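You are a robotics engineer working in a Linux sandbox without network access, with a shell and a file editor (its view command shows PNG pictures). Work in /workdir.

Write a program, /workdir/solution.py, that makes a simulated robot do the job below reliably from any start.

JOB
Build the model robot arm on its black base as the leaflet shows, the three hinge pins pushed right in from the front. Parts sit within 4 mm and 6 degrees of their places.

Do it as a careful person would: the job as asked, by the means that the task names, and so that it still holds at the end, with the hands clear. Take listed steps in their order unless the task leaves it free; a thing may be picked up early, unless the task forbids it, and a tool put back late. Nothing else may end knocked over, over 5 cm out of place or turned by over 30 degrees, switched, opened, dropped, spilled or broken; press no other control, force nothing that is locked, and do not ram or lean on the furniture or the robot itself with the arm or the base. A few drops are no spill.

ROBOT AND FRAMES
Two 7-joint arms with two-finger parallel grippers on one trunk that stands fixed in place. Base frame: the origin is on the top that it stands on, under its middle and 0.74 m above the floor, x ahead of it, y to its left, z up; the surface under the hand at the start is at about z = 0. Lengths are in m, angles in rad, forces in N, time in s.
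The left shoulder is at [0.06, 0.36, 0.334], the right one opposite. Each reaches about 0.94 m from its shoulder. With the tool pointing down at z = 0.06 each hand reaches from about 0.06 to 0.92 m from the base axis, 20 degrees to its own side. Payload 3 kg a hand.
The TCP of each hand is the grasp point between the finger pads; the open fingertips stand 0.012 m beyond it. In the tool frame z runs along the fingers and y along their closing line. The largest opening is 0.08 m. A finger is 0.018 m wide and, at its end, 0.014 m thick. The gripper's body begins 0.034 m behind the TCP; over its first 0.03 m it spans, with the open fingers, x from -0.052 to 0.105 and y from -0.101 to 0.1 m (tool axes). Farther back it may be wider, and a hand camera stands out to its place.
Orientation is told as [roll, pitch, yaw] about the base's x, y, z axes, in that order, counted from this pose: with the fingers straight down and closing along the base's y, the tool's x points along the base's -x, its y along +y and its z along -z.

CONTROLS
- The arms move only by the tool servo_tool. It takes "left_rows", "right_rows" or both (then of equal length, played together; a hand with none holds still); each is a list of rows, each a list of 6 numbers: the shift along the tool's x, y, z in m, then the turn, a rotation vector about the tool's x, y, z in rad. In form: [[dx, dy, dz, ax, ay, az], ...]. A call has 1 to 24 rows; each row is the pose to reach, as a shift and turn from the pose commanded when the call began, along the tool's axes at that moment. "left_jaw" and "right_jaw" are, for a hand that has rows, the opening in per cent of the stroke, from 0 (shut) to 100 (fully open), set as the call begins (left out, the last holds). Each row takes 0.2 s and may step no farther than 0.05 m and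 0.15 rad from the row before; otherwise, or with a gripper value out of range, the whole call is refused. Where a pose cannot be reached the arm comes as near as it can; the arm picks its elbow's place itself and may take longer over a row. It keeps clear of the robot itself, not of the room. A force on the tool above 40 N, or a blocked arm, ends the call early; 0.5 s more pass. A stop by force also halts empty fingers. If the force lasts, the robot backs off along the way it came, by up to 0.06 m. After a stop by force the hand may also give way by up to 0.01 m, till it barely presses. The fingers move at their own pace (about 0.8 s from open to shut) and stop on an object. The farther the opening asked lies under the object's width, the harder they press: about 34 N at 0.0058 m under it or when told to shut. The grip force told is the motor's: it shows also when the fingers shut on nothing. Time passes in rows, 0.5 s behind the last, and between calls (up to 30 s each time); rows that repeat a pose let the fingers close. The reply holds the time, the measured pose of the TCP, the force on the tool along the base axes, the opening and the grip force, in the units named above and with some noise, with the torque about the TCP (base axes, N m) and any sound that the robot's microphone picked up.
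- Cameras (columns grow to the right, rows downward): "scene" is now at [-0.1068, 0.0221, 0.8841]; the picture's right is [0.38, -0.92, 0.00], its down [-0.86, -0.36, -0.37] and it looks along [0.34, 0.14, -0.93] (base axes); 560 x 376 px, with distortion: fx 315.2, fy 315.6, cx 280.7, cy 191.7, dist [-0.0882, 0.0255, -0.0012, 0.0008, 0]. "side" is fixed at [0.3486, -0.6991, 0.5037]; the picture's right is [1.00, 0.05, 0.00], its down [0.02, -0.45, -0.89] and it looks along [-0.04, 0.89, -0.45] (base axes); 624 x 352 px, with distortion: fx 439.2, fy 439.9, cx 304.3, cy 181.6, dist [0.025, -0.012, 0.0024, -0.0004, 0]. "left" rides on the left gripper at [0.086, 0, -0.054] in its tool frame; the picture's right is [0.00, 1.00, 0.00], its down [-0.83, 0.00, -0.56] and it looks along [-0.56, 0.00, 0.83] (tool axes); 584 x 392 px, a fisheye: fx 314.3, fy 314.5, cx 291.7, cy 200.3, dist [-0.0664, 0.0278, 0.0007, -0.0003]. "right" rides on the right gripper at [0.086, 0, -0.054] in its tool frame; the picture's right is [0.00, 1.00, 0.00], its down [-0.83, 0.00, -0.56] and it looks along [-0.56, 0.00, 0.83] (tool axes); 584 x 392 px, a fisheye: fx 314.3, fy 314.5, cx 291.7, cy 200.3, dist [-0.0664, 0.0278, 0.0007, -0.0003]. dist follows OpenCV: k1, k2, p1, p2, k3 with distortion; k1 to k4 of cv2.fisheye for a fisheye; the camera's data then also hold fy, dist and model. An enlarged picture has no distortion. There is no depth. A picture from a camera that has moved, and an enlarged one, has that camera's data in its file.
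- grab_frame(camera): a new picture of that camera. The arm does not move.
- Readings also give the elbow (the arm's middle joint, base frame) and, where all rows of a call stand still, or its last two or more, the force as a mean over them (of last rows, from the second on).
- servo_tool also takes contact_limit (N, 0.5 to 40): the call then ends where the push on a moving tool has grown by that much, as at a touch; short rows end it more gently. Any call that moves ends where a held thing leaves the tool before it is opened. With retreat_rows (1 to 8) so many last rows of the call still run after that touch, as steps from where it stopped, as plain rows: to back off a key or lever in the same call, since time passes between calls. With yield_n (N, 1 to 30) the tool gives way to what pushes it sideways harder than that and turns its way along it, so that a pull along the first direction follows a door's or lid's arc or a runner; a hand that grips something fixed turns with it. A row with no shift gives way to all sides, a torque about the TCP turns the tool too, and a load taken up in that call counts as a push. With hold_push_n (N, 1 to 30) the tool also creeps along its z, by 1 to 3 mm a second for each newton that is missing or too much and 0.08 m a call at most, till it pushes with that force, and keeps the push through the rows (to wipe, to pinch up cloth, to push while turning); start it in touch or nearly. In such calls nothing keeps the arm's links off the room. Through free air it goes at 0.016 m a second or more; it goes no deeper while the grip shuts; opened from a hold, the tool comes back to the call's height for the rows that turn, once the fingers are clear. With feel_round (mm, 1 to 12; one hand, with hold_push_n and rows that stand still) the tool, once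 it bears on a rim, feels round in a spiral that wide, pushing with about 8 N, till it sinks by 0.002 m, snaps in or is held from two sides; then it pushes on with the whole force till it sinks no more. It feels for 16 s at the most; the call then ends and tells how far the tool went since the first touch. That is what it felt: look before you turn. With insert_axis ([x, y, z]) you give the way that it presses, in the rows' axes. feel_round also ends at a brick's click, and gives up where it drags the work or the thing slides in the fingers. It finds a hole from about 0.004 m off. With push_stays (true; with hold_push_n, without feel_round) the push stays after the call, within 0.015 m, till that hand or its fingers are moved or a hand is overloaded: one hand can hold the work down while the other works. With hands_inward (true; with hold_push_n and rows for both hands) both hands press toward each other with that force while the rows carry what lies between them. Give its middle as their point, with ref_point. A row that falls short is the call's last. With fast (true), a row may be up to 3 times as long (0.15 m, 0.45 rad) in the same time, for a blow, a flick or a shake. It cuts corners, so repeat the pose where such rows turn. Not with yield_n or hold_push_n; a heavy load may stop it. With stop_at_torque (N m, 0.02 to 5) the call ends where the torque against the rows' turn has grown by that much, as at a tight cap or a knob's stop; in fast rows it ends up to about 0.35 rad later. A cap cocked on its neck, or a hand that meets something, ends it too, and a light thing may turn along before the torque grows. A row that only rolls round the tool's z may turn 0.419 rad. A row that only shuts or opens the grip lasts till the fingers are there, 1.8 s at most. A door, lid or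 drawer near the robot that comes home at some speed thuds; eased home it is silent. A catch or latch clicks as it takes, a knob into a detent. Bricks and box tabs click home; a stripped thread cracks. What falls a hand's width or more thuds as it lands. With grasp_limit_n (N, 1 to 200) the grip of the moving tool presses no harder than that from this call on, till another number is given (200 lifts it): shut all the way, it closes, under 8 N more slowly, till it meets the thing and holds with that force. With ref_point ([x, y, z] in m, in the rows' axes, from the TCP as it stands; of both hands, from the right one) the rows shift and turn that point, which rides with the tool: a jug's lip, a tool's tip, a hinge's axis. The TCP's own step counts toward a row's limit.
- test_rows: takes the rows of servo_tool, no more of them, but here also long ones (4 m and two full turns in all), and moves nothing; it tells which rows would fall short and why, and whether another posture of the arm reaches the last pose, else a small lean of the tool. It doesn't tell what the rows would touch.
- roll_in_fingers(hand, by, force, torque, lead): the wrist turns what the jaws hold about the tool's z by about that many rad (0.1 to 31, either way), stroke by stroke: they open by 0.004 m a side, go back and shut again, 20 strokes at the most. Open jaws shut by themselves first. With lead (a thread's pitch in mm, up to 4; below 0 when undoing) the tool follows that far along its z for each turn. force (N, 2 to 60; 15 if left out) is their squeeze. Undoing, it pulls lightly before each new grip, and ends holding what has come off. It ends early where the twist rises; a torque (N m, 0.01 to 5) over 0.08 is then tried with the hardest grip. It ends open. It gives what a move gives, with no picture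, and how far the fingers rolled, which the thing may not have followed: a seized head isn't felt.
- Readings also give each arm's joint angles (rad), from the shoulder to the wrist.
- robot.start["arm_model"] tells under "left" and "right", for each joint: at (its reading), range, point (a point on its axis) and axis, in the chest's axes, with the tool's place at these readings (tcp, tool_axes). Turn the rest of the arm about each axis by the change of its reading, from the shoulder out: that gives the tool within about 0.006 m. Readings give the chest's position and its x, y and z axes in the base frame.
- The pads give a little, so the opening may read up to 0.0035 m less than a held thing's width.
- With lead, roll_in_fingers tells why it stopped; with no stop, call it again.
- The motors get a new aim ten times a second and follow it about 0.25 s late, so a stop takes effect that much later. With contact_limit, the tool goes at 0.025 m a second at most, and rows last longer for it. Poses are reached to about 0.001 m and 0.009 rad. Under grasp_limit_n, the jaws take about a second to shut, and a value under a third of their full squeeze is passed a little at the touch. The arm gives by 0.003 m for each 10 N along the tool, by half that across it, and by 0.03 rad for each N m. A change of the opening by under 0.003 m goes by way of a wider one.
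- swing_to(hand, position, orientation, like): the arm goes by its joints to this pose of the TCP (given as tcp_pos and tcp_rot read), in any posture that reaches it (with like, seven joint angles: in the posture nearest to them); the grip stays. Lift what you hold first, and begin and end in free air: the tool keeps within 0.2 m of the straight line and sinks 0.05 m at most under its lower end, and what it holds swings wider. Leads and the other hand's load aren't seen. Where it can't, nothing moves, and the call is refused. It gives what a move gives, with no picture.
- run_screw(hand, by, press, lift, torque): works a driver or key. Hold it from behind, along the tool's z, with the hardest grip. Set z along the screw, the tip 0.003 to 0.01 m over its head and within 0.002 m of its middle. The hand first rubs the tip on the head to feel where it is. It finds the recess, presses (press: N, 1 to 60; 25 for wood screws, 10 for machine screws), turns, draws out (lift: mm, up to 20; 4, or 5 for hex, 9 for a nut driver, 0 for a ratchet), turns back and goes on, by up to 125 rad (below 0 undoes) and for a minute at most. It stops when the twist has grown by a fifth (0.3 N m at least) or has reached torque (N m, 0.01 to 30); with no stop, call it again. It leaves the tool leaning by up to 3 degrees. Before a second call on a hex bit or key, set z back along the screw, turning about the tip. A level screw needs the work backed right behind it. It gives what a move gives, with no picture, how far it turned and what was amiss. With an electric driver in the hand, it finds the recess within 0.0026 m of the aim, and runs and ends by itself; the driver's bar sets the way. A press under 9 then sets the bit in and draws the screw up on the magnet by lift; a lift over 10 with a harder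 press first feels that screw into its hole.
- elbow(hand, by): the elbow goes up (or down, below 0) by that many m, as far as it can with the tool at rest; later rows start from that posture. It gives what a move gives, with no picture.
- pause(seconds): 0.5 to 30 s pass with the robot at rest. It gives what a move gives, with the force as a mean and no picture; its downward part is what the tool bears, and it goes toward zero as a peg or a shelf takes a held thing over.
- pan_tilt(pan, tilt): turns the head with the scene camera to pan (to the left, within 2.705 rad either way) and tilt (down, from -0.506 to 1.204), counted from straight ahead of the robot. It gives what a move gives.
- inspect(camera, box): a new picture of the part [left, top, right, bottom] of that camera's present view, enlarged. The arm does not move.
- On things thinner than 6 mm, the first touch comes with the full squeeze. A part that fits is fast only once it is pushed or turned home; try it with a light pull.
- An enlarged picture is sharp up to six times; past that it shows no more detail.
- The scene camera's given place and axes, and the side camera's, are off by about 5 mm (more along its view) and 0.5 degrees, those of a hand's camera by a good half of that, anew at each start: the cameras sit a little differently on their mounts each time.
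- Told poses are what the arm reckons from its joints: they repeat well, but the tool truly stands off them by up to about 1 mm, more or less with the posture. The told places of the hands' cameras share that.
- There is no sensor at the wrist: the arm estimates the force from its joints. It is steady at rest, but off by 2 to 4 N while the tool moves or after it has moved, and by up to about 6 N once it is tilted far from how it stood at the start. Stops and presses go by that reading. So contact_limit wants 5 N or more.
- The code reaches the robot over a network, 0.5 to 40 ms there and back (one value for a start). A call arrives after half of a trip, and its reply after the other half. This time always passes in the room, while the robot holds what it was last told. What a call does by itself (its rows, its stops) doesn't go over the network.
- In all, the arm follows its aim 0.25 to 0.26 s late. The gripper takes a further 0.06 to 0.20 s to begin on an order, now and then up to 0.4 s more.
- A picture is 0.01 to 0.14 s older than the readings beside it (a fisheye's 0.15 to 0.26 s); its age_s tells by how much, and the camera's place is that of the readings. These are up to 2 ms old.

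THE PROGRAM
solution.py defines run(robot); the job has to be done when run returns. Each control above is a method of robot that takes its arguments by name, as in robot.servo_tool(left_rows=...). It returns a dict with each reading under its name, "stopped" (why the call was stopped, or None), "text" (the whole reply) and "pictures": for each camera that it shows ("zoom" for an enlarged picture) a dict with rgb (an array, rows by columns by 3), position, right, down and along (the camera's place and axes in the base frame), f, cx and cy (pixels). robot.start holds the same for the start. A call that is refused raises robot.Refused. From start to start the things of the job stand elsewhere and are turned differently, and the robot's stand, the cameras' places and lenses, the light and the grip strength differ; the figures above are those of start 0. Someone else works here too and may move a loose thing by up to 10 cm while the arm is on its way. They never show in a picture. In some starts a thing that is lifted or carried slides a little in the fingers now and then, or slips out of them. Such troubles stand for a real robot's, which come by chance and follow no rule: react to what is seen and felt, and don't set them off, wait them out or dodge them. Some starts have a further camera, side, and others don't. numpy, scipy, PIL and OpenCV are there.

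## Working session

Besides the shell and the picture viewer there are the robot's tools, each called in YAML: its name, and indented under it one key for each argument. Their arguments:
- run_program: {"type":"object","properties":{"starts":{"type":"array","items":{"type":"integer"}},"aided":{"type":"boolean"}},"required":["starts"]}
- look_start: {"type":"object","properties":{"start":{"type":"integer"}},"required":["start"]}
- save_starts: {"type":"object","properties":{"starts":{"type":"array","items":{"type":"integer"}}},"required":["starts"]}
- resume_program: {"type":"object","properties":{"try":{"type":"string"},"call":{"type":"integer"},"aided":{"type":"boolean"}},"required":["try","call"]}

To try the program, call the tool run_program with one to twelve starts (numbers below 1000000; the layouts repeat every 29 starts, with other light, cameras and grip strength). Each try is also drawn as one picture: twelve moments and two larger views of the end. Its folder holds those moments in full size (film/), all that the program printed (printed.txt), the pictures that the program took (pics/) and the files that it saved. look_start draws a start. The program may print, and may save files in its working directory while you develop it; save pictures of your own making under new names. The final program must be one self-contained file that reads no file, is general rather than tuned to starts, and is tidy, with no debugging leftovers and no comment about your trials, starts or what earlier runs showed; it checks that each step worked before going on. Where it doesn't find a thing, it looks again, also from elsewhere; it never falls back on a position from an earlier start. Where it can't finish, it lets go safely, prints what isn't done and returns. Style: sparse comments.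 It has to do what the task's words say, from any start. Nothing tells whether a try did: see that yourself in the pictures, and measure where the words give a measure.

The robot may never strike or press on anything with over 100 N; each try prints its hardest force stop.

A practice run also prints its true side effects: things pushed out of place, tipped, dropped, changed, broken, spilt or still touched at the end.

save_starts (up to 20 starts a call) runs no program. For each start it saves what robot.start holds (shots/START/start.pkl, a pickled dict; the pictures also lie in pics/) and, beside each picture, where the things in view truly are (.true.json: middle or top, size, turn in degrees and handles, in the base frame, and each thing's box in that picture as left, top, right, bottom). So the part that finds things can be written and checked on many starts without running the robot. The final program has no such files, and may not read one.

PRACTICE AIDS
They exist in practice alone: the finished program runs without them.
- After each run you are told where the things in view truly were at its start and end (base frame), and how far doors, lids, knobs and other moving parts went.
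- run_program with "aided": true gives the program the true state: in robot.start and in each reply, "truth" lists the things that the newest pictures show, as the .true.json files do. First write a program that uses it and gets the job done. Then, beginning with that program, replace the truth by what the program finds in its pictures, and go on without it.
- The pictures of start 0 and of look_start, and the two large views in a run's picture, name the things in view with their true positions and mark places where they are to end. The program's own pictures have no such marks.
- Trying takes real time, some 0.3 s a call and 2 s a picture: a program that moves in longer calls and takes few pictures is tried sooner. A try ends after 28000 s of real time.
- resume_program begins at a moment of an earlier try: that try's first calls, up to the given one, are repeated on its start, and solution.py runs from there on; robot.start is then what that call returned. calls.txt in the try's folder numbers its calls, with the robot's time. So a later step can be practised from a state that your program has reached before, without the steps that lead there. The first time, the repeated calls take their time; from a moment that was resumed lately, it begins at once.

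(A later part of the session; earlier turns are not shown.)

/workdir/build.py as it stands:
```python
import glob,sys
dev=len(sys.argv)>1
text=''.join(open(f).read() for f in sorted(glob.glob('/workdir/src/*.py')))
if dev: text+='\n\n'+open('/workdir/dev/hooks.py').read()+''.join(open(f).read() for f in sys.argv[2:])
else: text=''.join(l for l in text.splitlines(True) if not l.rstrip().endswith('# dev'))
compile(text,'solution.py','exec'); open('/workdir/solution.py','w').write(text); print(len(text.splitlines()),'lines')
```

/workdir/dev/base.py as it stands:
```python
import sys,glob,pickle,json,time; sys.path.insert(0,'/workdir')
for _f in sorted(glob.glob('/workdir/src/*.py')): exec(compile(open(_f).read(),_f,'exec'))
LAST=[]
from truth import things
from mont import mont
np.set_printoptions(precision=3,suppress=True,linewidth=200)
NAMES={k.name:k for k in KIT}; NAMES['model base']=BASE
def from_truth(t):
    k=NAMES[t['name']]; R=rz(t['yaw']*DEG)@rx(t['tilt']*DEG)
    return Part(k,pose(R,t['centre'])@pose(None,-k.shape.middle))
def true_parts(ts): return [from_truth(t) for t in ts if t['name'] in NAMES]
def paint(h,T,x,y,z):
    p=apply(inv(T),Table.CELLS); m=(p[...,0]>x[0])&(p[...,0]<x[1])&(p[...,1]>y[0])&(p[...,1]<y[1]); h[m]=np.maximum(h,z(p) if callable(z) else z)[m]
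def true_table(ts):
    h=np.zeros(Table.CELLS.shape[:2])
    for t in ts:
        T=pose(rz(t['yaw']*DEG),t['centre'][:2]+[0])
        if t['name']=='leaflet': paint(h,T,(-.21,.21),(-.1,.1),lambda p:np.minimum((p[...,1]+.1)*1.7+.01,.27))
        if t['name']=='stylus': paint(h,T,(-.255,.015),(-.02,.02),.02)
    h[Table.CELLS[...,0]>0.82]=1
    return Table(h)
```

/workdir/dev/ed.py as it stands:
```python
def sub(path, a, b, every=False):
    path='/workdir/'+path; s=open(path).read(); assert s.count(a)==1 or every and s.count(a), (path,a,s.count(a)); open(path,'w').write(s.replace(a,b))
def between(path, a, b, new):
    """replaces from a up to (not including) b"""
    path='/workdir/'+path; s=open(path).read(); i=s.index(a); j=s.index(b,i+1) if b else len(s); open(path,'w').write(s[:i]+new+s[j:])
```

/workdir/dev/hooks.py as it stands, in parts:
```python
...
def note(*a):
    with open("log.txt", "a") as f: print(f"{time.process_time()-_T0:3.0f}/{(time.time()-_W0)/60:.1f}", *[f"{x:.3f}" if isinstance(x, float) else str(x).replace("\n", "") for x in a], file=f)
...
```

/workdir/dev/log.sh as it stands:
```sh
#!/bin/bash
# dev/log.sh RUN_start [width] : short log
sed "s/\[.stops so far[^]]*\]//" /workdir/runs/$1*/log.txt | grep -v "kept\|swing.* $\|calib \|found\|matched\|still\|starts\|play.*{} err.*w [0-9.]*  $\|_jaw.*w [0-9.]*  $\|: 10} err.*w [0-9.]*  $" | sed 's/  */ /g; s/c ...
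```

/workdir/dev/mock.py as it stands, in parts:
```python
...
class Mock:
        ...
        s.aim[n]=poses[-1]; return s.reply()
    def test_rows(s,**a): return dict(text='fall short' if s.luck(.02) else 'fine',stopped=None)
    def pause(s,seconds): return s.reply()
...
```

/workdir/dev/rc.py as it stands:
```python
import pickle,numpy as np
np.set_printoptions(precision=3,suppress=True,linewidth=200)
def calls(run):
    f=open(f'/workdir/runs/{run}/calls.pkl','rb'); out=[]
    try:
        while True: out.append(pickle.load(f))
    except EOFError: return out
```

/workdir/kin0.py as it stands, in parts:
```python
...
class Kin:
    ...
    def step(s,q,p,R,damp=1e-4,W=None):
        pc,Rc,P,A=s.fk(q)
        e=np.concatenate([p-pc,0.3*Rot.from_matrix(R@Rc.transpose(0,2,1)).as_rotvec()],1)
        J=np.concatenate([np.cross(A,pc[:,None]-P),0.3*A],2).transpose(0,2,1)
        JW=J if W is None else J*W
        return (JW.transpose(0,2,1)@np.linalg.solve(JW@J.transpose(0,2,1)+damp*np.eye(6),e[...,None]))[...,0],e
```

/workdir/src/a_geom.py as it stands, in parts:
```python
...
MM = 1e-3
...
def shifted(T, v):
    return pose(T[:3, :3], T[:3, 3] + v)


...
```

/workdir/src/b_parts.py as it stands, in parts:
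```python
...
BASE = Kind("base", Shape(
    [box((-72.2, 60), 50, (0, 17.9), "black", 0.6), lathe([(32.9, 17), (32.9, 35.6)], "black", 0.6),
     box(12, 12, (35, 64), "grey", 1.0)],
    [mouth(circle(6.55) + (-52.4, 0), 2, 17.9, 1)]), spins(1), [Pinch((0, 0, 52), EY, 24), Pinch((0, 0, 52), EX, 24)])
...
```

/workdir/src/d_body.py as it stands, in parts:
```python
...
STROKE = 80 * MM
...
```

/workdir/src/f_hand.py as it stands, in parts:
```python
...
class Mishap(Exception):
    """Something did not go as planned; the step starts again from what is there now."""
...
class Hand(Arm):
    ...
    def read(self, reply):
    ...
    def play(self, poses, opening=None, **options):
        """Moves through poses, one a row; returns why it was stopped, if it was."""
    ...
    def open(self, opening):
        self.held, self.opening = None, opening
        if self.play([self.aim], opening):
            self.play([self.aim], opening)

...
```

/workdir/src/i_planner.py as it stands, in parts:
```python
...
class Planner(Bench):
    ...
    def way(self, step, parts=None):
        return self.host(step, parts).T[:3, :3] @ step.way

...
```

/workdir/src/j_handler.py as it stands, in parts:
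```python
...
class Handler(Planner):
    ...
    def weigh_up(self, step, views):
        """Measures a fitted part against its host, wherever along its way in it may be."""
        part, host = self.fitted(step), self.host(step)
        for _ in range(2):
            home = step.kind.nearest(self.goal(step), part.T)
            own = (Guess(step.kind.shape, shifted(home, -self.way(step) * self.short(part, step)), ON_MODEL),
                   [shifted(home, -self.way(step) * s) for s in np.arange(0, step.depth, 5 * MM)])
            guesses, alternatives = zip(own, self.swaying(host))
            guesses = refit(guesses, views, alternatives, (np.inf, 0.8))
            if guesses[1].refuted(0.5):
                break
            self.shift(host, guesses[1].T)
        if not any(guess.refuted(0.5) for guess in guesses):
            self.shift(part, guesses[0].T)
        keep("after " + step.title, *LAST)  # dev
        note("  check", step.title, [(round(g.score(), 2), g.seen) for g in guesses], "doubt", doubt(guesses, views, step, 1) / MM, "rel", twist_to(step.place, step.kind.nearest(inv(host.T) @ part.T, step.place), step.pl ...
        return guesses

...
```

```bash
cd /workdir; export OMP_NUM_THREADS=1 OPENBLAS_NUM_THREADS=1; cat dev/look.py | head -30; python dev/look.py m7_2 49 50; sed -n 340,360p runs/m7_2/log.txt | cut -c1-200
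```

```text
"""python dev/look.py RUN i j k ... -> /tmp/look.png with overlays"""
exec(open('/workdir/dev/base.py').read())
def looks(run):
    out=[]
    with open(glob.glob(f'/workdir/runs/{int(run):03d}_*')[0]+'/looks.pkl' if str(run).isdigit() else f'/workdir/runs/{run}/looks.pkl','rb') as f:
        while True:
            try: out.append(pickle.load(f))
            except EOFError: return out
def views_of(rec,fitted=True):
    vs=[]
    for v in rec['views']:
        hs=[(NAMES[n].shape if isinstance(n,str) else hand_shape(n),T) for n,T in v['hiders'] if n is not None]
        w=View(Picture(cv2.imdecode(v['rgb'],1),v['start'],v['f'],v['centre']),hs,v['prior'])
        if fitted: w.picture.T=v['T']
        vs.append(w)
    return vs
def draw(view,gs,scale=1):
    im=np.clip((view.picture.rgb/255.)**0.7*255,0,255).astype(np.uint8)
    im=cv2.resize(im,None,fx=scale,fy=scale,interpolation=cv2.INTER_CUBIC)
    for k,(s,T) in enumerate(gs):
        e=Edges(view.picture,s,T,MM,view.hiders+[g for j,g in enumerate(gs) if j!=k],700)
        for u in e.uv: 
            x,y=((u+.5)*scale-.5).round().astype(int); im[y:y+1+(scale>1),x:x+1+(scale>1)]=[(255,0,0),(0,255,0),(255,0,255),(0,255,255)][k%4]
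    return im
if __name__=='__main__' and len(sys.argv)>2 and 'look.py' in sys.argv[0]:
    L=looks(sys.argv[1]); ims=[]
    for i in map(int,sys.argv[2:]):
        for v in views_of(L[i]):
            im=draw(v,[(NAMES[g[0]].shape,g[2]) for g in L[i]['guesses'] if g[0]]); cv2.putText(im,f"{i} {L[i]['tag']}",(5,15),0,.5,(255,255,0)); ims.append(im)
    H=max(i.shape[0] for i in ims);W=max(i.shape[1] for i in ims); n=3 if len(ims)!=4 else 2
 51/0.9   kept 46 align elbow housing
 52/0.9   vantage right 4.537
 52/0.9 swing right t 180 dq [0. 0. 0. 0. 0. 0. 0.] err [ 0. -0. -0.  0.  0.  0.] 
 52/0.9 swing right t 181 dq [0. 0. 0. 0. 0. 0. 0.] err [ 0.  0. -0. -0.  0.  0.] 
 52/0.9 play right 1 {'right_jaw': 100.0} err [ 0.  0. -0. -0.  0.  0.] F [0 0 0] M [0, 0, 0] w 0.080  
 52/0.9   align [(0.99, 536), (0.99, 143)] held [-0.31  0.05  0.49  0.12  1.55  1.06] host [ 1.03 -0.29  0.76 -0.59 -7.52 -3.64] wrong [ 0.3 -0.2  0.8]
 52/0.9   kept 47 align elbow housing
 53/0.9   vantage right 1.693
 53/0.9 swing right t 183 dq [0. 0. 0. 0. 0. 0. 0.] err [-0. -0.  0.  0.  0. -0.] 
 53/0.9 play right 1 {'right_jaw': 100.0} err [-0.  0.  0.  0. -0.  0.] F [0 0 0] M [0, 0, 0] w 0.080  
 53/0.9   align [(0.94, 832), (0.9, 310)] held [-0.4   0.03  0.48  0.08  1.65  1.09] host [ 0.89 -0.36  0.47  0.14 -5.62 -0.3 ] wrong [ 0.2 -0.2  0.5]
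 53/0.9   kept 48 align elbow housing
 53/0.9   doubt 0.459
 53/0.9 play left 2 {} err [ 0.  0. -0.  0.  0. -0.] F [0 0 0] M [0, 0, 0] w 0.040  
 54/0.9 MOCK hit -0.001 0.000
 54/0.9 play left 19 {'contact_limit': 5} err [-0.    0.    0.81 -0.    0.    0.  ] F [0 0 0] M [0, 0, 0] w 0.040 touch 
 54/0.9   short -0.693 given 0.000 push 0.000 wrong [ 0.2 -0.2  0.5]
 54/0.9 MOCK fitted elbow housing 0 0.000
 54/0.9 play left 1 {'left_jaw': 72.50000000000001} err [-0.  0.  0.  0.  0. -0.] F [0 0 0] M [0, 0, 0] w 0.058  
 54/0.9 play left 8 {} err [-0. -0. -0.  0. -0.  0.] F [0 0 0] M [0, 0, 0] w 0.058  
 54/0.9 play left 1 {'left_jaw': 100.0} err [-0.  0. -0.  0. -0.  0.] F [0 0 0] M [0, 0, 0] w 0.080  
```

View /tmp/look.png

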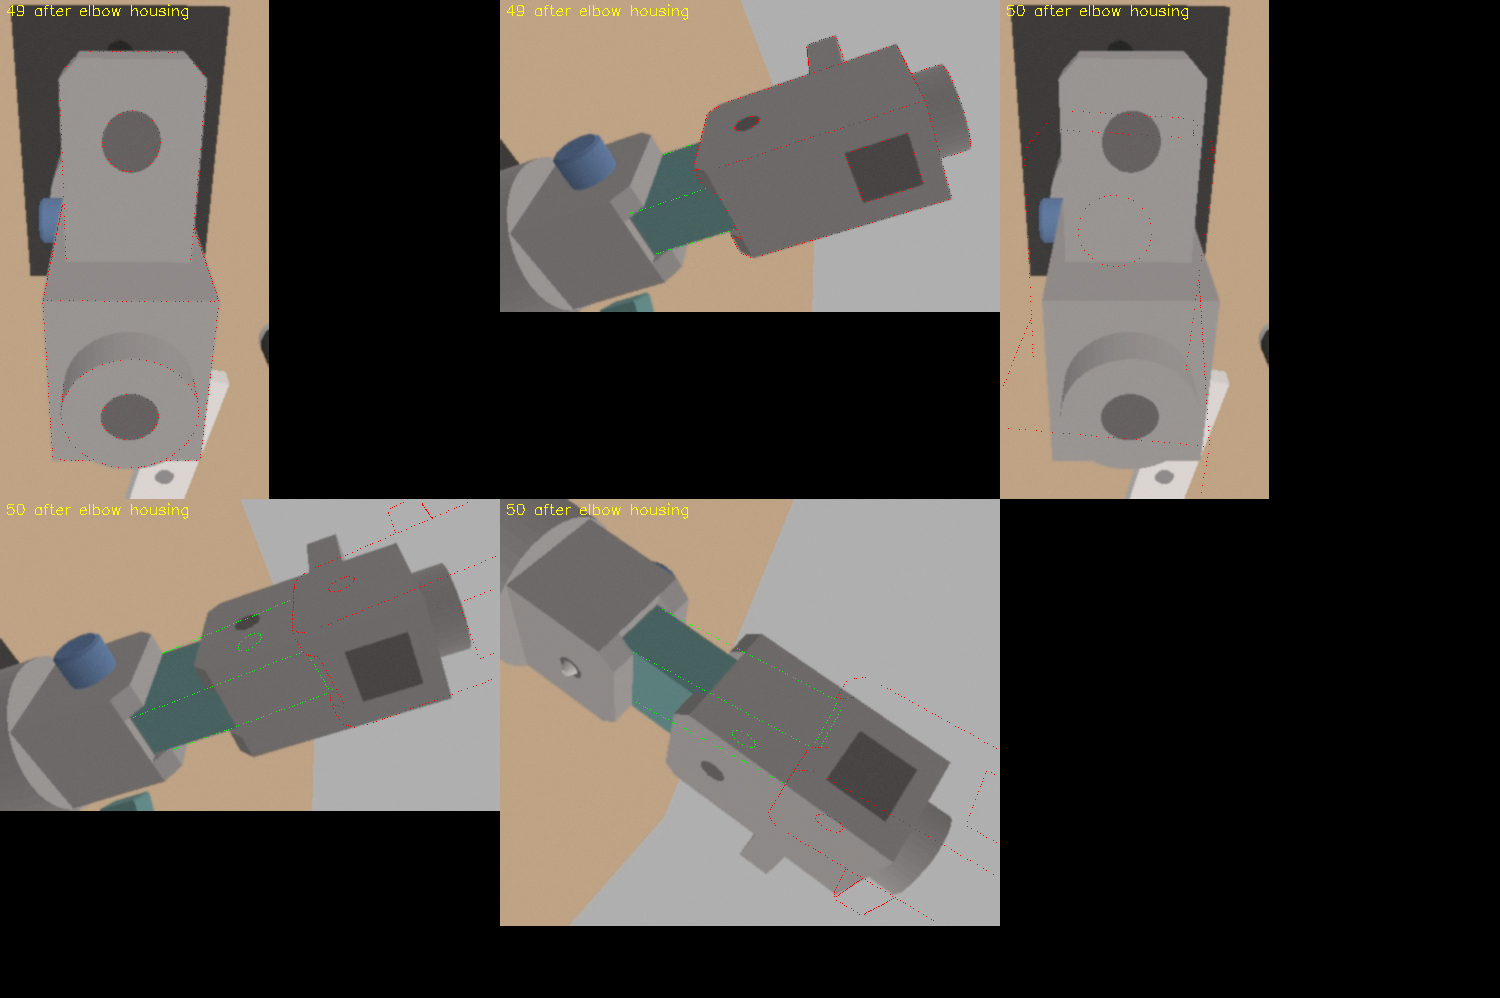

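```bash
cd /workdir; export OMP_NUM_THREADS=1 OPENBLAS_NUM_THREADS=1; cat > /tmp/e.py <<'EOF'
exec(open('/workdir/dev/ed.py').read())
sub('src/j_handler.py','[shifted(home, -self.way(step) * s) for s in np.arange(0, step.depth, 5 * MM)])','[part.T] + [shifted(home, -self.way(step) * s) for s in np.arange(0, step.depth, 5 * MM)])')
sub('dev/hooks.py','65 * 60','70 * 60')
EOF
python /tmp/e.py
cat > dev/exp_drop.py <<'EOF'
_rng = np.random.default_rng(int(time.time() * 1e6) % 2**32)
_CHANCE = 0.27
_pick, _back_out, _swing = Handler.pick, Hand.back_out, Hand.swing
_DROPPED = []
def _let_fall(hand):
    held, hand.doom = hand.held, None
    note("INJECT drop", held.kind.name, hand.T[:3, 3])
    _DROPPED.append(held.kind)
    hand.play([hand.aim], min(hand.width + 14 * MM, STROKE)); hand.play([hand.aim], 0.0)
    raise Mishap("dropped on purpose")
def pick(self, transfer):
    kind = transfer.part.kind
    transfer.hand.doom = kind is not BASE and kind not in _DROPPED and len(_DROPPED) < 5 and _rng.random() < _CHANCE and _rng.choice(["lift", "swing"], p=[.6, .4])
    return _pick(self, transfer)
def back_out(self):
    _back_out(self)
    if self.held and getattr(self, "doom", None) == "lift": _let_fall(self)
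def swing(self, q, halvings=3):
    if self.held and getattr(self, "doom", None) == "swing":
        f = _rng.uniform(.15, .7); _swing(self, self.q + f * (q - self.q)); _let_fall(self)
    _swing(self, q, halvings)
Handler.pick, Hand.back_out, Hand.swing = pick, back_out, swing
EOF
python build.py dev dev/exp_drop.py; python dev/lint.py | head -3 | cut -c1-200
```

```text
2811 lines
unused globals ['dev_resume', 'run']
foreign attrs {'cache': 1072, 'process_time': 2739, 'time': 2739, 'default_rng': 2790, 'as_matrix': 1311, 'as_rotvec': 59, 'vertices': 125, 'equations': 126, 'simplices': 159, 'pan_tilt': 1328, 'inspe
unused attrs ['doom', 'mouths']
```

run_program:
  starts: [7,8,11,15,18,19,20,21]
  aided: true

```text
start 7: the program ran to its end; ended at 1401 s after 1116 calls; force stops 0; side effects: none; picture: runs/035_start7/film.png
truly, at the start (base frame, m): model base middle [0.315, 0.072, 0.032], turned -79.0 degrees; dial ring middle [0.257, 0.291, 0.005], turned -160.0 degrees; turret middle [0.137, 0.229, 0.035], turned -159.0 degrees; lower arm middle [0.263, 0.191, 0.01], turned -89.0 degrees; elbow housing middle [0.365, 0.363, 0.045], turned 58.0 degrees; forearm middle [0.456, 0.141, 0.016], turned 158.0 degrees; wrist housing middle [0.189, 0.054, 0.018], turned -61.0 degrees; hinge pin middle [0.205, -0.1, 0.014], turned -70.0 degrees; hinge pin middle [0.222, -0.148, 0.014], turned -70.0 degrees; hinge pin middle [0.239, -0.194, 0.014], turned -70.0 degrees; axis motor middle [0.324, -0.34, 0.02], turned -177.0 degrees; axis motor middle [0.44, -0.016, 0.02], turned 155.0 degrees; axis motor middle [0.513, -0.183, 0.02], turned -108.0 degrees; tool flange middle [0.24, -0.302, 0.018], turned 145.0 degrees; stylus middle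 [0.396, -0.309, 0.046], turned -90.0 degrees; parts rack middle [0.396, -0.187, 0.018], turned -90.0 degrees
truly, at the end (base frame, m): model base middle [0.315, 0.072, 0.032], turned -79.0 degrees; dial ring middle [0.316, 0.066, 0.041], turned 102.0 degrees; turret middle [0.316, 0.066, 0.081], turned -78.0 degrees; lower arm middle [0.317, 0.066, 0.127], turned -78.0 degrees; elbow housing middle [0.312, 0.087, 0.186], turned -78.0 degrees; forearm middle [0.327, 0.018, 0.198], turned -78.0 degrees; wrist housing middle [0.339, -0.038, 0.194], turned -78.0 degrees; hinge pin middle [0.311, 0.065, 0.096], turned -78.0 degrees; hinge pin middle [0.312, 0.064, 0.158], turned 102.0 degrees; hinge pin middle [0.33, -0.019, 0.195], turned -78.0 degrees; axis motor middle [0.318, 0.063, 0.241], turned -179.0 degrees; axis motor middle [0.306, 0.117, 0.028], turned -71.0 degrees; axis motor middle [0.306, 0.115, 0.208], turned -31.0 degrees; tool flange middle [0.343, -0.055, 0.205], turned 178.0 degrees; stylus middle [0.343, -0.055, 0.198], turned -157.0 degrees
Setback: the right arm was stopped: stopped (right hand): the held thing left the tool; the commanded pose is now the measured one
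Setback: dropped on purpose
Setback: dropped on purpose
Setback: the right hand did not get through: stopped in row 13 (right hand): the force on the tool changed by as much as was asked; the commanded pose now lies on the row's line, as far along as the tool got
Setback: dropped on purpose
Setback: dropped on purpose
Setback: the left hand did not get through: stopped in row 9 (left hand): the held thing left the tool; the commanded pose is now the measured one

start 8: the program ran to its end; ended at 1160 s after 897 calls; force stops 0; side effects: none; picture: runs/035_start8/film.png
truly, at the start (base frame, m): model base middle [0.328, 0.19, 0.032], turned -80.0 degrees; dial ring middle [0.446, 0.442, 0.005], turned 127.0 degrees; turret middle [0.221, 0.445, 0.035], turned -28.0 degrees; lower arm middle [0.408, 0.334, 0.01], turned -90.0 degrees; elbow housing middle [0.154, 0.148, 0.045], turned 121.0 degrees; forearm middle [0.058, -0.171, 0.016], turned -160.0 degrees; wrist housing middle [0.281, 0.061, 0.018], turned 28.0 degrees; hinge pin middle [0.333, -0.044, 0.014], turned -90.0 degrees; hinge pin middle [0.333, -0.095, 0.014], turned -90.0 degrees; hinge pin middle [0.333, -0.144, 0.014], turned -90.0 degrees; axis motor middle [0.547, -0.11, 0.02], turned -68.0 degrees; axis motor middle [0.279, -0.225, 0.02], turned -54.0 degrees; axis motor middle [0.154, -0.073, 0.02], turned 179.0 degrees; tool flange middle [0.365, -0.324, 0.018], turned 18.0 degrees; stylus middle [0.405, -0.247, 0.046], turned -90.0 degrees; leaflet middle [0.631, 0.176, 0.133], turned -87.0 degrees
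truly, at the end (base frame, m): model base middle [0.328, 0.19, 0.032], turned -80.0 degrees; dial ring middle [0.329, 0.184, 0.041], turned 10.0 degrees; turret middle [0.33, 0.184, 0.081], turned -80.0 degrees; lower arm middle [0.33, 0.184, 0.127], turned 101.0 degrees; elbow housing middle [0.326, 0.205, 0.186], turned -79.0 degrees; forearm middle [0.34, 0.136, 0.198], turned -78.0 degrees; wrist housing middle [0.352, 0.081, 0.195], turned -78.0 degrees; hinge pin middle [0.325, 0.183, 0.158], turned -78.0 degrees; hinge pin middle [0.325, 0.183, 0.095], turned -80.0 degrees; hinge pin middle [0.342, 0.099, 0.196], turned -78.0 degrees; axis motor middle [0.331, 0.182, 0.24], turned -42.0 degrees; axis motor middle [0.32, 0.234, 0.208], turned -171.0 degrees; axis motor middle [0.32, 0.235, 0.028], turned -103.0 degrees; tool flange middle [0.356, 0.063, 0.206], turned 94.0 degrees; stylus middle [0.356, 0.063, 0.199], turned -95.0 degrees
Setback: dropped on purpose
Setback: the lower arm is not where it should be
Setback: dropped on purpose

start 11: the program ran to its end; ended at 1075 s after 882 calls; force stops 0; side effects: none; picture: runs/035_start11/film.png
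truly, at the start (base frame, m): model base middle [0.334, 0.09, 0.032], turned -81.0 degrees; dial ring middle [0.181, 0.269, 0.005], turned 176.0 degrees; turret middle [0.132, 0.086, 0.035], turned -70.0 degrees; lower arm middle [0.375, 0.222, 0.01], turned -87.0 degrees; elbow housing middle [0.325, 0.386, 0.045], turned -49.0 degrees; forearm middle [0.24, -0.185, 0.016], turned -96.0 degrees; wrist housing middle [0.172, -0.15, 0.018], turned -89.0 degrees; hinge pin middle [0.322, -0.024, 0.014], turned -88.0 degrees; hinge pin middle [0.323, -0.074, 0.014], turned -88.0 degrees; hinge pin middle [0.325, -0.123, 0.014], turned -88.0 degrees; axis motor middle [0.18, -0.326, 0.02], turned 120.0 degrees; axis motor middle [0.467, -0.137, 0.02], turned 65.0 degrees; axis motor middle [0.431, 0.06, 0.02], turned 24.0 degrees; tool flange middle [0.521, -0.192, 0.018], turned -55.0 degrees; stylus middle [0.399, -0.272, 0.046], turned -91.0 degrees; leaflet middle [0.647, 0.14, 0.133], turned -87.0 degrees
truly, at the end (base frame, m): model base middle [0.334, 0.09, 0.032], turned -81.0 degrees; dial ring middle [0.335, 0.083, 0.041], turned 99.0 degrees; turret middle [0.335, 0.084, 0.081], turned 99.0 degrees; lower arm middle [0.335, 0.084, 0.127], turned 99.0 degrees; elbow housing middle [0.331, 0.108, 0.185], turned -81.0 degrees; forearm middle [0.24, -0.185, 0.016], turned -96.0 degrees; wrist housing middle [0.172, -0.15, 0.018], turned -89.0 degrees; hinge pin middle [0.33, 0.084, 0.158], turned -81.0 degrees; hinge pin middle [0.33, 0.083, 0.096], turned -80.0 degrees; hinge pin middle [0.325, -0.123, 0.014], turned -89.0 degrees; axis motor middle [0.18, -0.326, 0.02], turned 120.0 degrees; axis motor middle [0.327, 0.135, 0.028], turned 5.0 degrees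; axis motor middle [0.327, 0.138, 0.205], turned -48.0 degrees; tool flange middle [0.521, -0.196, 0.018], turned -27.0 degrees; stylus middle [0.399, -0.272, 0.046], turned -91.0 degrees
Setback: dropped on purpose
Setback: the left arm cannot follow its path
Setback: the left arm cannot follow its path
Setback: the right arm cannot follow its path
Setback: the left arm cannot follow its path
Setback: the left arm cannot follow its path
Setback: the left arm cannot follow its path
Setback: the right arm cannot follow its path
Setback: the left arm cannot follow its path
Not done: top motor
Not done: forearm
Not done: wrist housing
Not done: wrist pin
Not done: tool flange
Not done: stylus

start 15: the program ran to its end; ended at 1417 s after 1406 calls; force stops 0; side effects: none; picture: runs/035_start15/film.png
truly, at the start (base frame, m): model base middle [0.359, 0.243, 0.032], turned -166.0 degrees; dial ring middle [0.197, 0.288, 0.005], turned 60.0 degrees; turret middle [0.309, 0.547, 0.035], turned -135.0 degrees; lower arm middle [0.357, 0.351, 0.01], turned -88.0 degrees; elbow housing middle [0.348, 0.423, 0.045], turned -177.0 degrees; forearm middle [0.286, -0.219, 0.016], turned 175.0 degrees; wrist housing middle [0.473, 0.22, 0.018], turned 87.0 degrees; hinge pin middle [0.278, -0.036, 0.014], turned -110.0 degrees; hinge pin middle [0.26, -0.083, 0.014], turned -110.0 degrees; hinge pin middle [0.243, -0.129, 0.014], turned -110.0 degrees; axis motor middle [0.24, 0.117, 0.02], turned -164.0 degrees; axis motor middle [0.092, 0.082, 0.02], turned -161.0 degrees; axis motor middle [0.178, -0.198, 0.02], turned 154.0 degrees; tool flange middle [0.484, 0.02, 0.018], turned 176.0 degrees; stylus middle [0.402, -0.145, 0.046], turned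 -90.0 degrees; leaflet middle [0.638, 0.182, 0.133], turned -96.0 degrees
truly, at the end (base frame, m): model base middle [0.359, 0.243, 0.032], turned -166.0 degrees; dial ring middle [0.353, 0.242, 0.041], turned 14.0 degrees; turret middle [0.353, 0.242, 0.081], turned -166.0 degrees; lower arm middle [0.354, 0.242, 0.127], turned 14.0 degrees; elbow housing middle [0.377, 0.248, 0.185], turned -166.0 degrees; forearm middle [0.749, -0.07, 0.02], turned 130.0 degrees; wrist housing middle [0.399, -0.24, 0.018], turned 30.0 degrees; hinge pin middle [0.352, 0.247, 0.096], turned -168.0 degrees; hinge pin middle [0.35, -0.076, 0.007], turned 63.0 degrees; hinge pin middle [0.353, 0.247, 0.158], turned -167.0 degrees; axis motor middle [0.404, 0.254, 0.028], turned -98.0 degrees; axis motor middle [0.357, 0.243, 0.241], turned 97.0 degrees; axis motor middle [0.407, 0.255, 0.205], turned -75.0 degrees; tool flange middle [0.484, 0.02, 0.018], turned 176.0 degrees; stylus middle [0.402, -0.145, 0.046], turned -90.0 degrees
Setback: dropped on purpose
Setback: the hinge pin is not in the grip
Setback: dropped on purpose
Setback: no way to fit the forearm
Setback: no way to fit the forearm
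Setback: no way to fit the forearm
Setback: no way to fit the forearm
Setback: no way to fit the forearm
Setback: no way to fit the forearm
Setback: no way to fit the forearm
Not done: forearm
Not done: wrist housing
Not done: wrist pin
Not done: tool flange
Not done: stylus

start 18: the program ran to its end; ended at 1252 s after 980 calls; force stops 0; side effects: none; picture: runs/035_start18/film.png
truly, at the start (base frame, m): model base middle [0.354, 0.236, 0.032], turned -69.0 degrees; dial ring middle [0.172, 0.21, 0.005], turned 159.0 degrees; turret middle [0.179, 0.439, 0.035], turned 108.0 degrees; lower arm middle [0.371, 0.355, 0.01], turned -89.0 degrees; elbow housing middle [0.319, 0.414, 0.045], turned 6.0 degrees; forearm middle [0.161, 0.014, 0.016], turned -3.0 degrees; wrist housing middle [0.279, 0.082, 0.018], turned 57.0 degrees; hinge pin middle [0.292, -0.012, 0.014], turned -85.0 degrees; hinge pin middle [0.296, -0.063, 0.014], turned -85.0 degrees; hinge pin middle [0.3, -0.112, 0.014], turned -85.0 degrees; axis motor middle [0.488, 0.312, 0.02], turned -63.0 degrees; axis motor middle [0.171, 0.072, 0.02], turned -175.0 degrees; axis motor middle [0.184, -0.246, 0.02], turned -124.0 degrees; tool flange middle [0.504, -0.068, 0.018], turned 159.0 degrees; stylus middle [0.418, -0.174, 0.046], turned -89.0 degrees; parts rack middle [0.416, -0.052, 0.018], turned -89.0 degrees
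truly, at the end (base frame, m): model base middle [0.354, 0.236, 0.032], turned -69.0 degrees; dial ring middle [0.357, 0.23, 0.041], turned 112.0 degrees; turret middle [0.357, 0.23, 0.081], turned 111.0 degrees; lower arm middle [0.357, 0.23, 0.127], turned 112.0 degrees; elbow housing middle [0.349, 0.251, 0.186], turned -68.0 degrees; forearm middle [0.375, 0.185, 0.198], turned -68.0 degrees; wrist housing middle [0.397, 0.133, 0.195], turned -67.0 degrees; hinge pin middle [0.352, 0.228, 0.095], turned -68.0 degrees; hinge pin middle [0.352, 0.228, 0.158], turned -69.0 degrees; hinge pin middle [0.385, 0.149, 0.196], turned -67.0 degrees; axis motor middle [0.358, 0.228, 0.24], turned -177.0 degrees; axis motor middle [0.338, 0.278, 0.208], turned 160.0 degrees; axis motor middle [0.338, 0.279, 0.028], turned -82.0 degrees; tool flange middle [0.405, 0.116, 0.206], turned 158.0 degrees; stylus middle [0.405, 0.116, 0.199], turned -80.0 degrees
Setback: dropped on purpose
Setback: dropped on purpose
Setback: dropped on purpose
Setback: the top motor had to be pushed clear
Setback: dropped on purpose
Setback: the forearm is not where it should be

start 19: the program ran to its end; ended at 1150 s after 895 calls; force stops 0; side effects: none; picture: runs/035_start19/film.png
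truly, at the start (base frame, m): model base middle [0.319, 0.13, 0.032], turned -80.0 degrees; dial ring middle [0.175, -0.002, 0.005], turned -8.0 degrees; turret middle [0.107, 0.127, 0.035], turned 31.0 degrees; lower arm middle [0.243, 0.281, 0.01], turned -128.0 degrees; elbow housing middle [0.442, 0.108, 0.045], turned -80.0 degrees; forearm middle [0.183, -0.121, 0.016], turned 55.0 degrees; wrist housing middle [0.275, -0.011, 0.018], turned -155.0 degrees; hinge pin middle [0.336, -0.105, 0.014], turned -95.0 degrees; hinge pin middle [0.332, -0.156, 0.014], turned -95.0 degrees; hinge pin middle [0.328, -0.205, 0.014], turned -95.0 degrees; axis motor middle [0.471, -0.107, 0.02], turned 118.0 degrees; axis motor middle [0.173, -0.23, 0.02], turned -70.0 degrees; axis motor middle [0.472, -0.167, 0.02], turned 109.0 degrees; tool flange middle [0.259, -0.213, 0.018], turned -120.0 degrees; stylus middle [0.415, -0.268, 0.046], turned -87.0 degrees; leaflet middle [0.637, 0.072, 0.133], turned -82.0 degrees
truly, at the end (base frame, m): model base middle [0.319, 0.13, 0.032], turned -80.0 degrees; dial ring middle [0.321, 0.125, 0.041], turned 100.0 degrees; turret middle [0.321, 0.124, 0.081], turned -80.0 degrees; lower arm middle [0.321, 0.124, 0.127], turned -80.0 degrees; elbow housing middle [0.317, 0.145, 0.186], turned -80.0 degrees; forearm middle [0.329, 0.075, 0.198], turned -80.0 degrees; wrist housing middle [0.339, 0.02, 0.194], turned -80.0 degrees; hinge pin middle [0.331, 0.039, 0.195], turned -80.0 degrees; hinge pin middle [0.315, 0.123, 0.096], turned -79.0 degrees; hinge pin middle [0.315, 0.122, 0.158], turned -79.0 degrees; axis motor middle [0.321, 0.12, 0.24], turned 162.0 degrees; axis motor middle [0.312, 0.175, 0.028], turned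 -26.0 degrees; axis motor middle [0.312, 0.174, 0.208], turned 169.0 degrees; tool flange middle [0.343, 0.002, 0.205], turned -102.0 degrees; stylus middle [0.343, 0.002, 0.198], turned -42.0 degrees
Setback: dropped on purpose
Setback: dropped on purpose
Setback: dropped on purpose

start 20: the program ran to its end; ended at 1372 s after 1346 calls; force stops 0; side effects: none; picture: runs/035_start20/film.png
truly, at the start (base frame, m): model base middle [0.302, 0.118, 0.032], turned -79.0 degrees; dial ring middle [0.432, 0.399, 0.005], turned -164.0 degrees; turret middle [0.2, 0.302, 0.035], turned 174.0 degrees; lower arm middle [0.345, 0.263, 0.01], turned -126.0 degrees; elbow housing middle [0.136, 0.127, 0.045], turned 37.0 degrees; forearm middle [0.315, -0.029, 0.016], turned -83.0 degrees; wrist housing middle [0.065, -0.189, 0.018], turned -18.0 degrees; hinge pin middle [0.311, -0.142, 0.014], turned -92.0 degrees; hinge pin middle [0.31, -0.192, 0.014], turned -92.0 degrees; hinge pin middle [0.308, -0.242, 0.014], turned -92.0 degrees; axis motor middle [0.443, 0.078, 0.02], turned 28.0 degrees; axis motor middle [0.147, -0.025, 0.02], turned -131.0 degrees; axis motor middle [0.403, -0.39, 0.02], turned 170.0 degrees; tool flange middle [0.195, -0.259, 0.018], turned 114.0 degrees; stylus middle [0.425, -0.298, 0.046], turned -95.0 degrees; leaflet middle [0.639, 0.137, 0.133], turned -85.0 degrees
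truly, at the end (base frame, m): 
Setback: dropped on purpose
Setback: no way to fit the wrist pin
Setback: no way to fit the wrist pin
Setback: no way to fit the wrist pin
Setback: no way to fit the wrist pin
Setback: no way to fit the wrist pin
Setback: no way to fit the wrist pin
Setback: no way to fit the wrist pin
Setback: no way to fit the wrist pin
Not done: wrist pin
Not done: tool flange
Not done: stylus

start 21: the program ran to its end; ended at 1204 s after 894 calls; force stops 0; side effects: none; picture: runs/035_start21/film.png
truly, at the start (base frame, m): model base middle [0.324, 0.134, 0.032], turned 16.0 degrees; dial ring middle [0.43, 0.368, 0.005], turned 68.0 degrees; turret middle [0.209, 0.276, 0.035], turned 3.0 degrees; lower arm middle [0.388, 0.248, 0.01], turned -87.0 degrees; elbow housing middle [0.307, 0.405, 0.045], turned 139.0 degrees; forearm middle [0.229, -0.102, 0.016], turned -35.0 degrees; wrist housing middle [0.183, 0.054, 0.018], turned 134.0 degrees; hinge pin middle [0.328, -0.085, 0.014], turned -92.0 degrees; hinge pin middle [0.326, -0.136, 0.014], turned -92.0 degrees; hinge pin middle [0.324, -0.185, 0.014], turned -92.0 degrees; axis motor middle [0.14, -0.132, 0.02], turned -81.0 degrees; axis motor middle [0.465, 0.1, 0.02], turned -29.0 degrees; axis motor middle [0.557, -0.245, 0.02], turned -70.0 degrees; tool flange middle [0.255, -0.207, 0.018], turned -24.0 degrees; stylus middle [0.405, -0.297, 0.046], turned -90.0 degrees; parts rack middle [0.405, -0.175, 0.018], turned -90.0 degrees
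truly, at the end (base frame, m): model base middle [0.324, 0.134, 0.032], turned 16.0 degrees; dial ring middle [0.33, 0.136, 0.041], turned 106.0 degrees; turret middle [0.33, 0.136, 0.081], turned 16.0 degrees; lower arm middle [0.331, 0.136, 0.127], turned 16.0 degrees; elbow housing middle [0.309, 0.13, 0.186], turned 16.0 degrees; forearm middle [0.377, 0.15, 0.198], turned 16.0 degrees; wrist housing middle [0.432, 0.165, 0.195], turned 16.0 degrees; hinge pin middle [0.332, 0.132, 0.158], turned 15.0 degrees; hinge pin middle [0.332, 0.131, 0.096], turned 16.0 degrees; hinge pin middle [0.414, 0.155, 0.196], turned 16.0 degrees; axis motor middle [0.281, 0.122, 0.207], turned -90.0 degrees; axis motor middle [0.332, 0.136, 0.24], turned 74.0 degrees; axis motor middle [0.28, 0.122, 0.028], turned 47.0 degrees; tool flange middle [0.449, 0.171, 0.206], turned -6.0 degrees; stylus middle [0.449, 0.171, 0.199], turned -107.0 degrees
Setback: dropped on purpose
```

```bash
cd /workdir; ls runs/035_start11 | head -20; for s in 11 15 20; do echo == $s; bash dev/log.sh 035_start$s 230 | grep -n "MISHAP\|survey\|STEP\|INJECT\|propped\|gone\|plan.*inf\|refused\|no route" | tail -32 | head -22| cut -c1-200; done; for s in 7 8 11 15 18 19 20 21; do tail -n 1 runs/035_start$s/log.txt; done
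```

```text
calls.pkl
calls.txt
end.pkl
film
film.png
log.txt
looks.pkl
map.pkl
pics
printed.txt
solution.py
survey1.pkl
survey2.pkl
survey3.pkl
survey4.pkl
survey5.pkl
survey6.pkl
survey7.pkl
survey8.pkl
survey9.pkl
== 11
211:149/21.9 STEP top motor | axis motor left fit [-0.5 -0.5 -0.6] [-0.4 0.5 -0.6] skew 0.000 [0.3 0.0 0.2]
212:149/22.1 MISHAP the left arm cannot follow its path
215:153/22.5 survey 4 1 lacking []
216:155/22.5 plan top motor 12.000 inf 0
217:160/22.6 plan top motor 4.000 inf 0
219:164/22.7 STEP top motor | axis motor right fit [-0.5 -0.5 -0.5] [-0.7 0.2 -0.5] skew 0.000 [0.3 0.0 0.2]
220:164/22.9 MISHAP the right arm cannot follow its path
223:169/23.3 survey 5 1 lacking []
224:171/23.4 plan top motor 12.000 inf 0
225:175/23.5 plan top motor 4.000 inf 0
227:180/23.6 STEP top motor | axis motor left fit [-0.3 -0.3 -0.8] [ 0.3 0.2 -0.8] skew 0.000 [0.3 0.0 0.2]
228:180/23.8 MISHAP the left arm cannot follow its path
231:185/24.3 survey 6 1 lacking []
232:187/24.4 plan top motor 12.000 inf 0
233:192/24.4 plan top motor 4.000 inf 0
235:196/24.5 STEP top motor | axis motor left fit [-0.5 -0.5 -0.6] [-0.4 0.5 -0.6] skew 0.000 [0.3 0.0 0.2]
236:196/24.7 MISHAP the left arm cannot follow its path
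239:201/25.4 survey 7 1 lacking []
240:203/25.4 plan top motor 12.000 inf 0
241:208/25.6 plan top motor 4.000 inf 0
243:213/25.7 STEP top motor | axis motor left fit [-0.4 0.1 -0.8] [ 0.3 0.2 -0.8] skew 0.000 [0.3 0.0 0.2]
244:213/25.9 MISHAP the left arm cannot follow its path
== 15
272:263/35.1 gone hinge pin
273:263/35.1 gone tool flange
274:265/35.4 gone stylus
275:267/35.9 gone tool flange
276:267/35.9 gone hinge pin
277:279/36.5 propped forearm 0 [] None
278:279/36.5 survey 7 8 lacking ['forearm']
281:279/36.5 MISHAP no way to fit the forearm
284:283/37.5 gone hinge pin
285:283/37.5 gone tool flange
286:285/37.8 gone stylus
287:287/38.3 gone tool flange
288:287/38.3 gone hinge pin
289:298/38.9 propped forearm 0 [] None
290:298/38.9 survey 8 8 lacking ['forearm']
293:299/38.9 MISHAP no way to fit the forearm
296:303/39.9 gone hinge pin
297:303/39.9 gone tool flange
298:305/40.2 gone stylus
299:307/40.8 gone tool flange
300:307/40.8 gone hinge pin
301:317/41.4 propped forearm 0 [] None
== 20
236:158/25.3 plan wrist pin -4.000 inf 0
237:160/25.4 plan wrist pin -10.000 inf 0
238:160/25.4 MISHAP no way to fit the wrist pin
241:166/26.1 gone hinge pin
242:170/27.3 gone stylus
243:181/28.0 propped hinge pin 235 [(0.37, 273, array([ 253., -425., 8.])), (0.3, 363, array([ 273., -423., 11.])), (0.38, 347, array([ 294., -402., 6.])), (0.4, 293, array([ 254., -423., 12.])), (0.3
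244:181/28.0 survey 3 8 lacking ['hinge pin']
246:181/28.0 MISHAP no way to fit the wrist pin
249:189/30.1 gone stylus
250:200/30.7 propped hinge pin 232 [(0.41, 271, array([ 254., -423., 12.])), (0.32, 349, array([ 277., -424., 16.])), (0.34, 340, array([ 295., -402., 10.])), (0.35, 302, array([ 253., -422., 14.])), 
251:200/30.7 survey 4 8 lacking ['hinge pin']
253:200/30.7 MISHAP no way to fit the wrist pin
256:209/32.6 gone stylus
257:219/33.2 propped hinge pin 218 [(0.32, 377, array([ 273., -420., 22.])), (0.34, 351, array([ 253., -424., 9.])), (0.34, 320, array([ 294., -402., 5.])), (0.38, 311, array([ 276., -456., 9.])), (0.
258:219/33.2 survey 5 8 lacking ['hinge pin']
260:219/33.2 MISHAP no way to fit the wrist pin
263:227/34.8 gone stylus
264:237/35.4 propped hinge pin 233 [(0.3, 371, array([ 273., -423., 11.])), (0.37, 267, array([ 253., -423., 11.])), (0.34, 320, array([ 293., -401., 12.])), (0.35, 280, array([ 253., -426., 7.])), (0
265:237/35.4 survey 6 8 lacking ['hinge pin']
267:237/35.4 MISHAP no way to fit the wrist pin
270:244/37.2 gone stylus
271:255/37.8 propped hinge pin 234 [(0.29, 363, array([ 273., -423., 11.])), (0.32, 343, array([ 254., -424., 9.])), (0.37, 345, array([ 294., -402., 6.])), (0.23, 238, array([ 225., -403., 7.])), (0.
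220/36.9 END rss 460 began 05:12
174/30.5 END rss 458 began 05:12
247/28.0 END rss 499 began 05:12
335/44.1 END rss 463 began 05:12
178/31.8 END rss 463 began 05:12
170/31.2 END rss 459 began 05:12
293/43.1 END rss 460 began 05:12
187/31.0 END rss 461 began 05:12
```

```bash
cd /workdir; export OMP_NUM_THREADS=1 OPENBLAS_NUM_THREADS=1; grep -h "INJECT" runs/035_start{15,20}/log.txt; cat > /tmp/t10.py <<'EOF'
exec(open('/workdir/dev/rc.py').read())
C=calls('035_start20')
for i,(n,a,r) in enumerate(C):
    if isinstance(r,dict) and r.get('truth'):
        pins=[t['centre'] for t in r['truth'] if 'pin' in t['name'] and t['centre'][2]<.05]
        if i>560 and pins: print(i,pins)
print([ (i,r['text'][-200:]) for i,(n,a,r) in enumerate(C) if isinstance(r,dict) and i>500 and ('sound' in r['text'] or 'thud' in r['text'])][:3])
C=calls('035_start11')
for i,(n,a,r) in enumerate(C):
    if n=='test_rows' and 'fall short' in r['text']: print(i,r['text'][:330].replace('\n',' '))
EOF
python /tmp/t10.py | cut -c1-420 | tail -n 30
```

```text
 59/10.1 INJECT drop hinge pin [ 0.23 -0.07  0.1 ]
199/26.7 INJECT drop forearm [ 0.67 -0.23  0.38]
 65/12.1 INJECT drop hinge pin [ 0.28 -0.19  0.1 ]
[]
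659 left hand would fall short: row 2, 3, 4 (row 2: the arm would meet the robot's body; short by 0.007 m and 0.0 rad; no clear posture reaches the last pose from here; it does with the tool turned by [-0.07, -0.262, 0.0] rad about the base axes)
661 left hand would fall short: row 2, 3, 4 (row 2: the arm would meet the robot's body; short by 0.007 m and 0.0 rad; no clear posture reaches the last pose from here; it does with the tool turned by [-0.07, -0.262, 0.0] rad about the base axes)
691 left hand would fall short: row 2, 3, 4 (row 2: the arm would meet the robot's body; short by 0.006 m and 0.0 rad; no clear posture reaches the last pose from here; it does with the tool turned by [-0.052, 0.209, -0.14] rad about the base axes)
693 left hand would fall short: row 2, 3, 4 (row 2: the arm would meet the robot's body; short by 0.006 m and 0.0 rad; no clear posture reaches the last pose from here; it does with the tool turned by [-0.052, 0.209, -0.14] rad about the base axes)
721 right hand would fall short: row 2, 3, 4 (row 2: the arm would meet the robot's body; short by 0.006 m and 0.0 rad; no clear posture reaches the last pose from here; it does with the tool turned by [-0.052, 0.209, -0.157] rad about the base axes)
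722 right hand would fall short: row 2, 3, 4 (row 2: the arm would meet the robot's body; short by 0.006 m and 0.0 rad; no clear posture reaches the last pose from here; it does with the tool turned by [-0.052, 0.209, -0.157] rad about the base axes)
749 left hand would fall short: row 2, 3, 4 (row 2: the arm would meet the robot's body; short by 0.009 m and 0.0 rad; no clear posture reaches the last pose from here; it does with the tool turned by [0.157, 0.157, -0.14] rad about the base axes)
752 left hand would fall short: row 2, 3, 4 (row 2: the arm would meet the robot's body; short by 0.009 m and 0.0 rad; no clear posture reaches the last pose from here; it does with the tool turned by [0.157, 0.157, -0.14] rad about the base axes)
781 left hand would fall short: row 2, 3, 4 (row 2: the arm would meet the robot's body; short by 0.007 m and 0.0 rad; no clear posture reaches the last pose from here; it does with the tool turned by [-0.052, 0.209, -0.14] rad about the base axes)
783 left hand would fall short: row 2, 3, 4 (row 2: the arm would meet the robot's body; short by 0.007 m and 0.0 rad; no clear posture reaches the last pose from here; it does with the tool turned by [-0.052, 0.209, -0.14] rad about the base axes)
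811 left hand would fall short: row 2, 3, 4 (row 2: the arm would meet the robot's body; short by 0.006 m and 0.0 rad; no clear posture reaches the last pose from here; it does with the tool turned by [-0.07, -0.262, 0.0] rad about the base axes)
813 left hand would fall short: row 2, 3, 4 (row 2: the arm would meet the robot's body; short by 0.006 m and 0.0 rad; no clear posture reaches the last pose from here; it does with the tool turned by [-0.07, -0.262, 0.0] rad about the base axes)
843 right hand would fall short: row 2, 3, 4 (row 2: the arm would meet the robot's body; short by 0.007 m and 0.0 rad; no clear posture reaches the last pose from here; it does with the tool turned by [-0.052, 0.209, -0.14] rad about the base axes)
844 right hand would fall short: row 2, 3, 4 (row 2: the arm would meet the robot's body; short by 0.007 m and 0.0 rad; no clear posture reaches the last pose from here; it does with the tool turned by [-0.052, 0.209, -0.14] rad about the base axes)
871 left hand would fall short: row 2, 3, 4 (row 2: the arm would meet the robot's body; short by 0.009 m and 0.0 rad; no clear posture reaches the last pose from here; it does with the tool turned by [0.157, 0.157, -0.14] rad about the base axes)
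874 left hand would fall short: row 2, 3, 4 (row 2: the arm would meet the robot's body; short by 0.009 m and 0.0 rad; no clear posture reaches the last pose from here; it does with the tool turned by [0.157, 0.157, -0.14] rad about the base axes)
```

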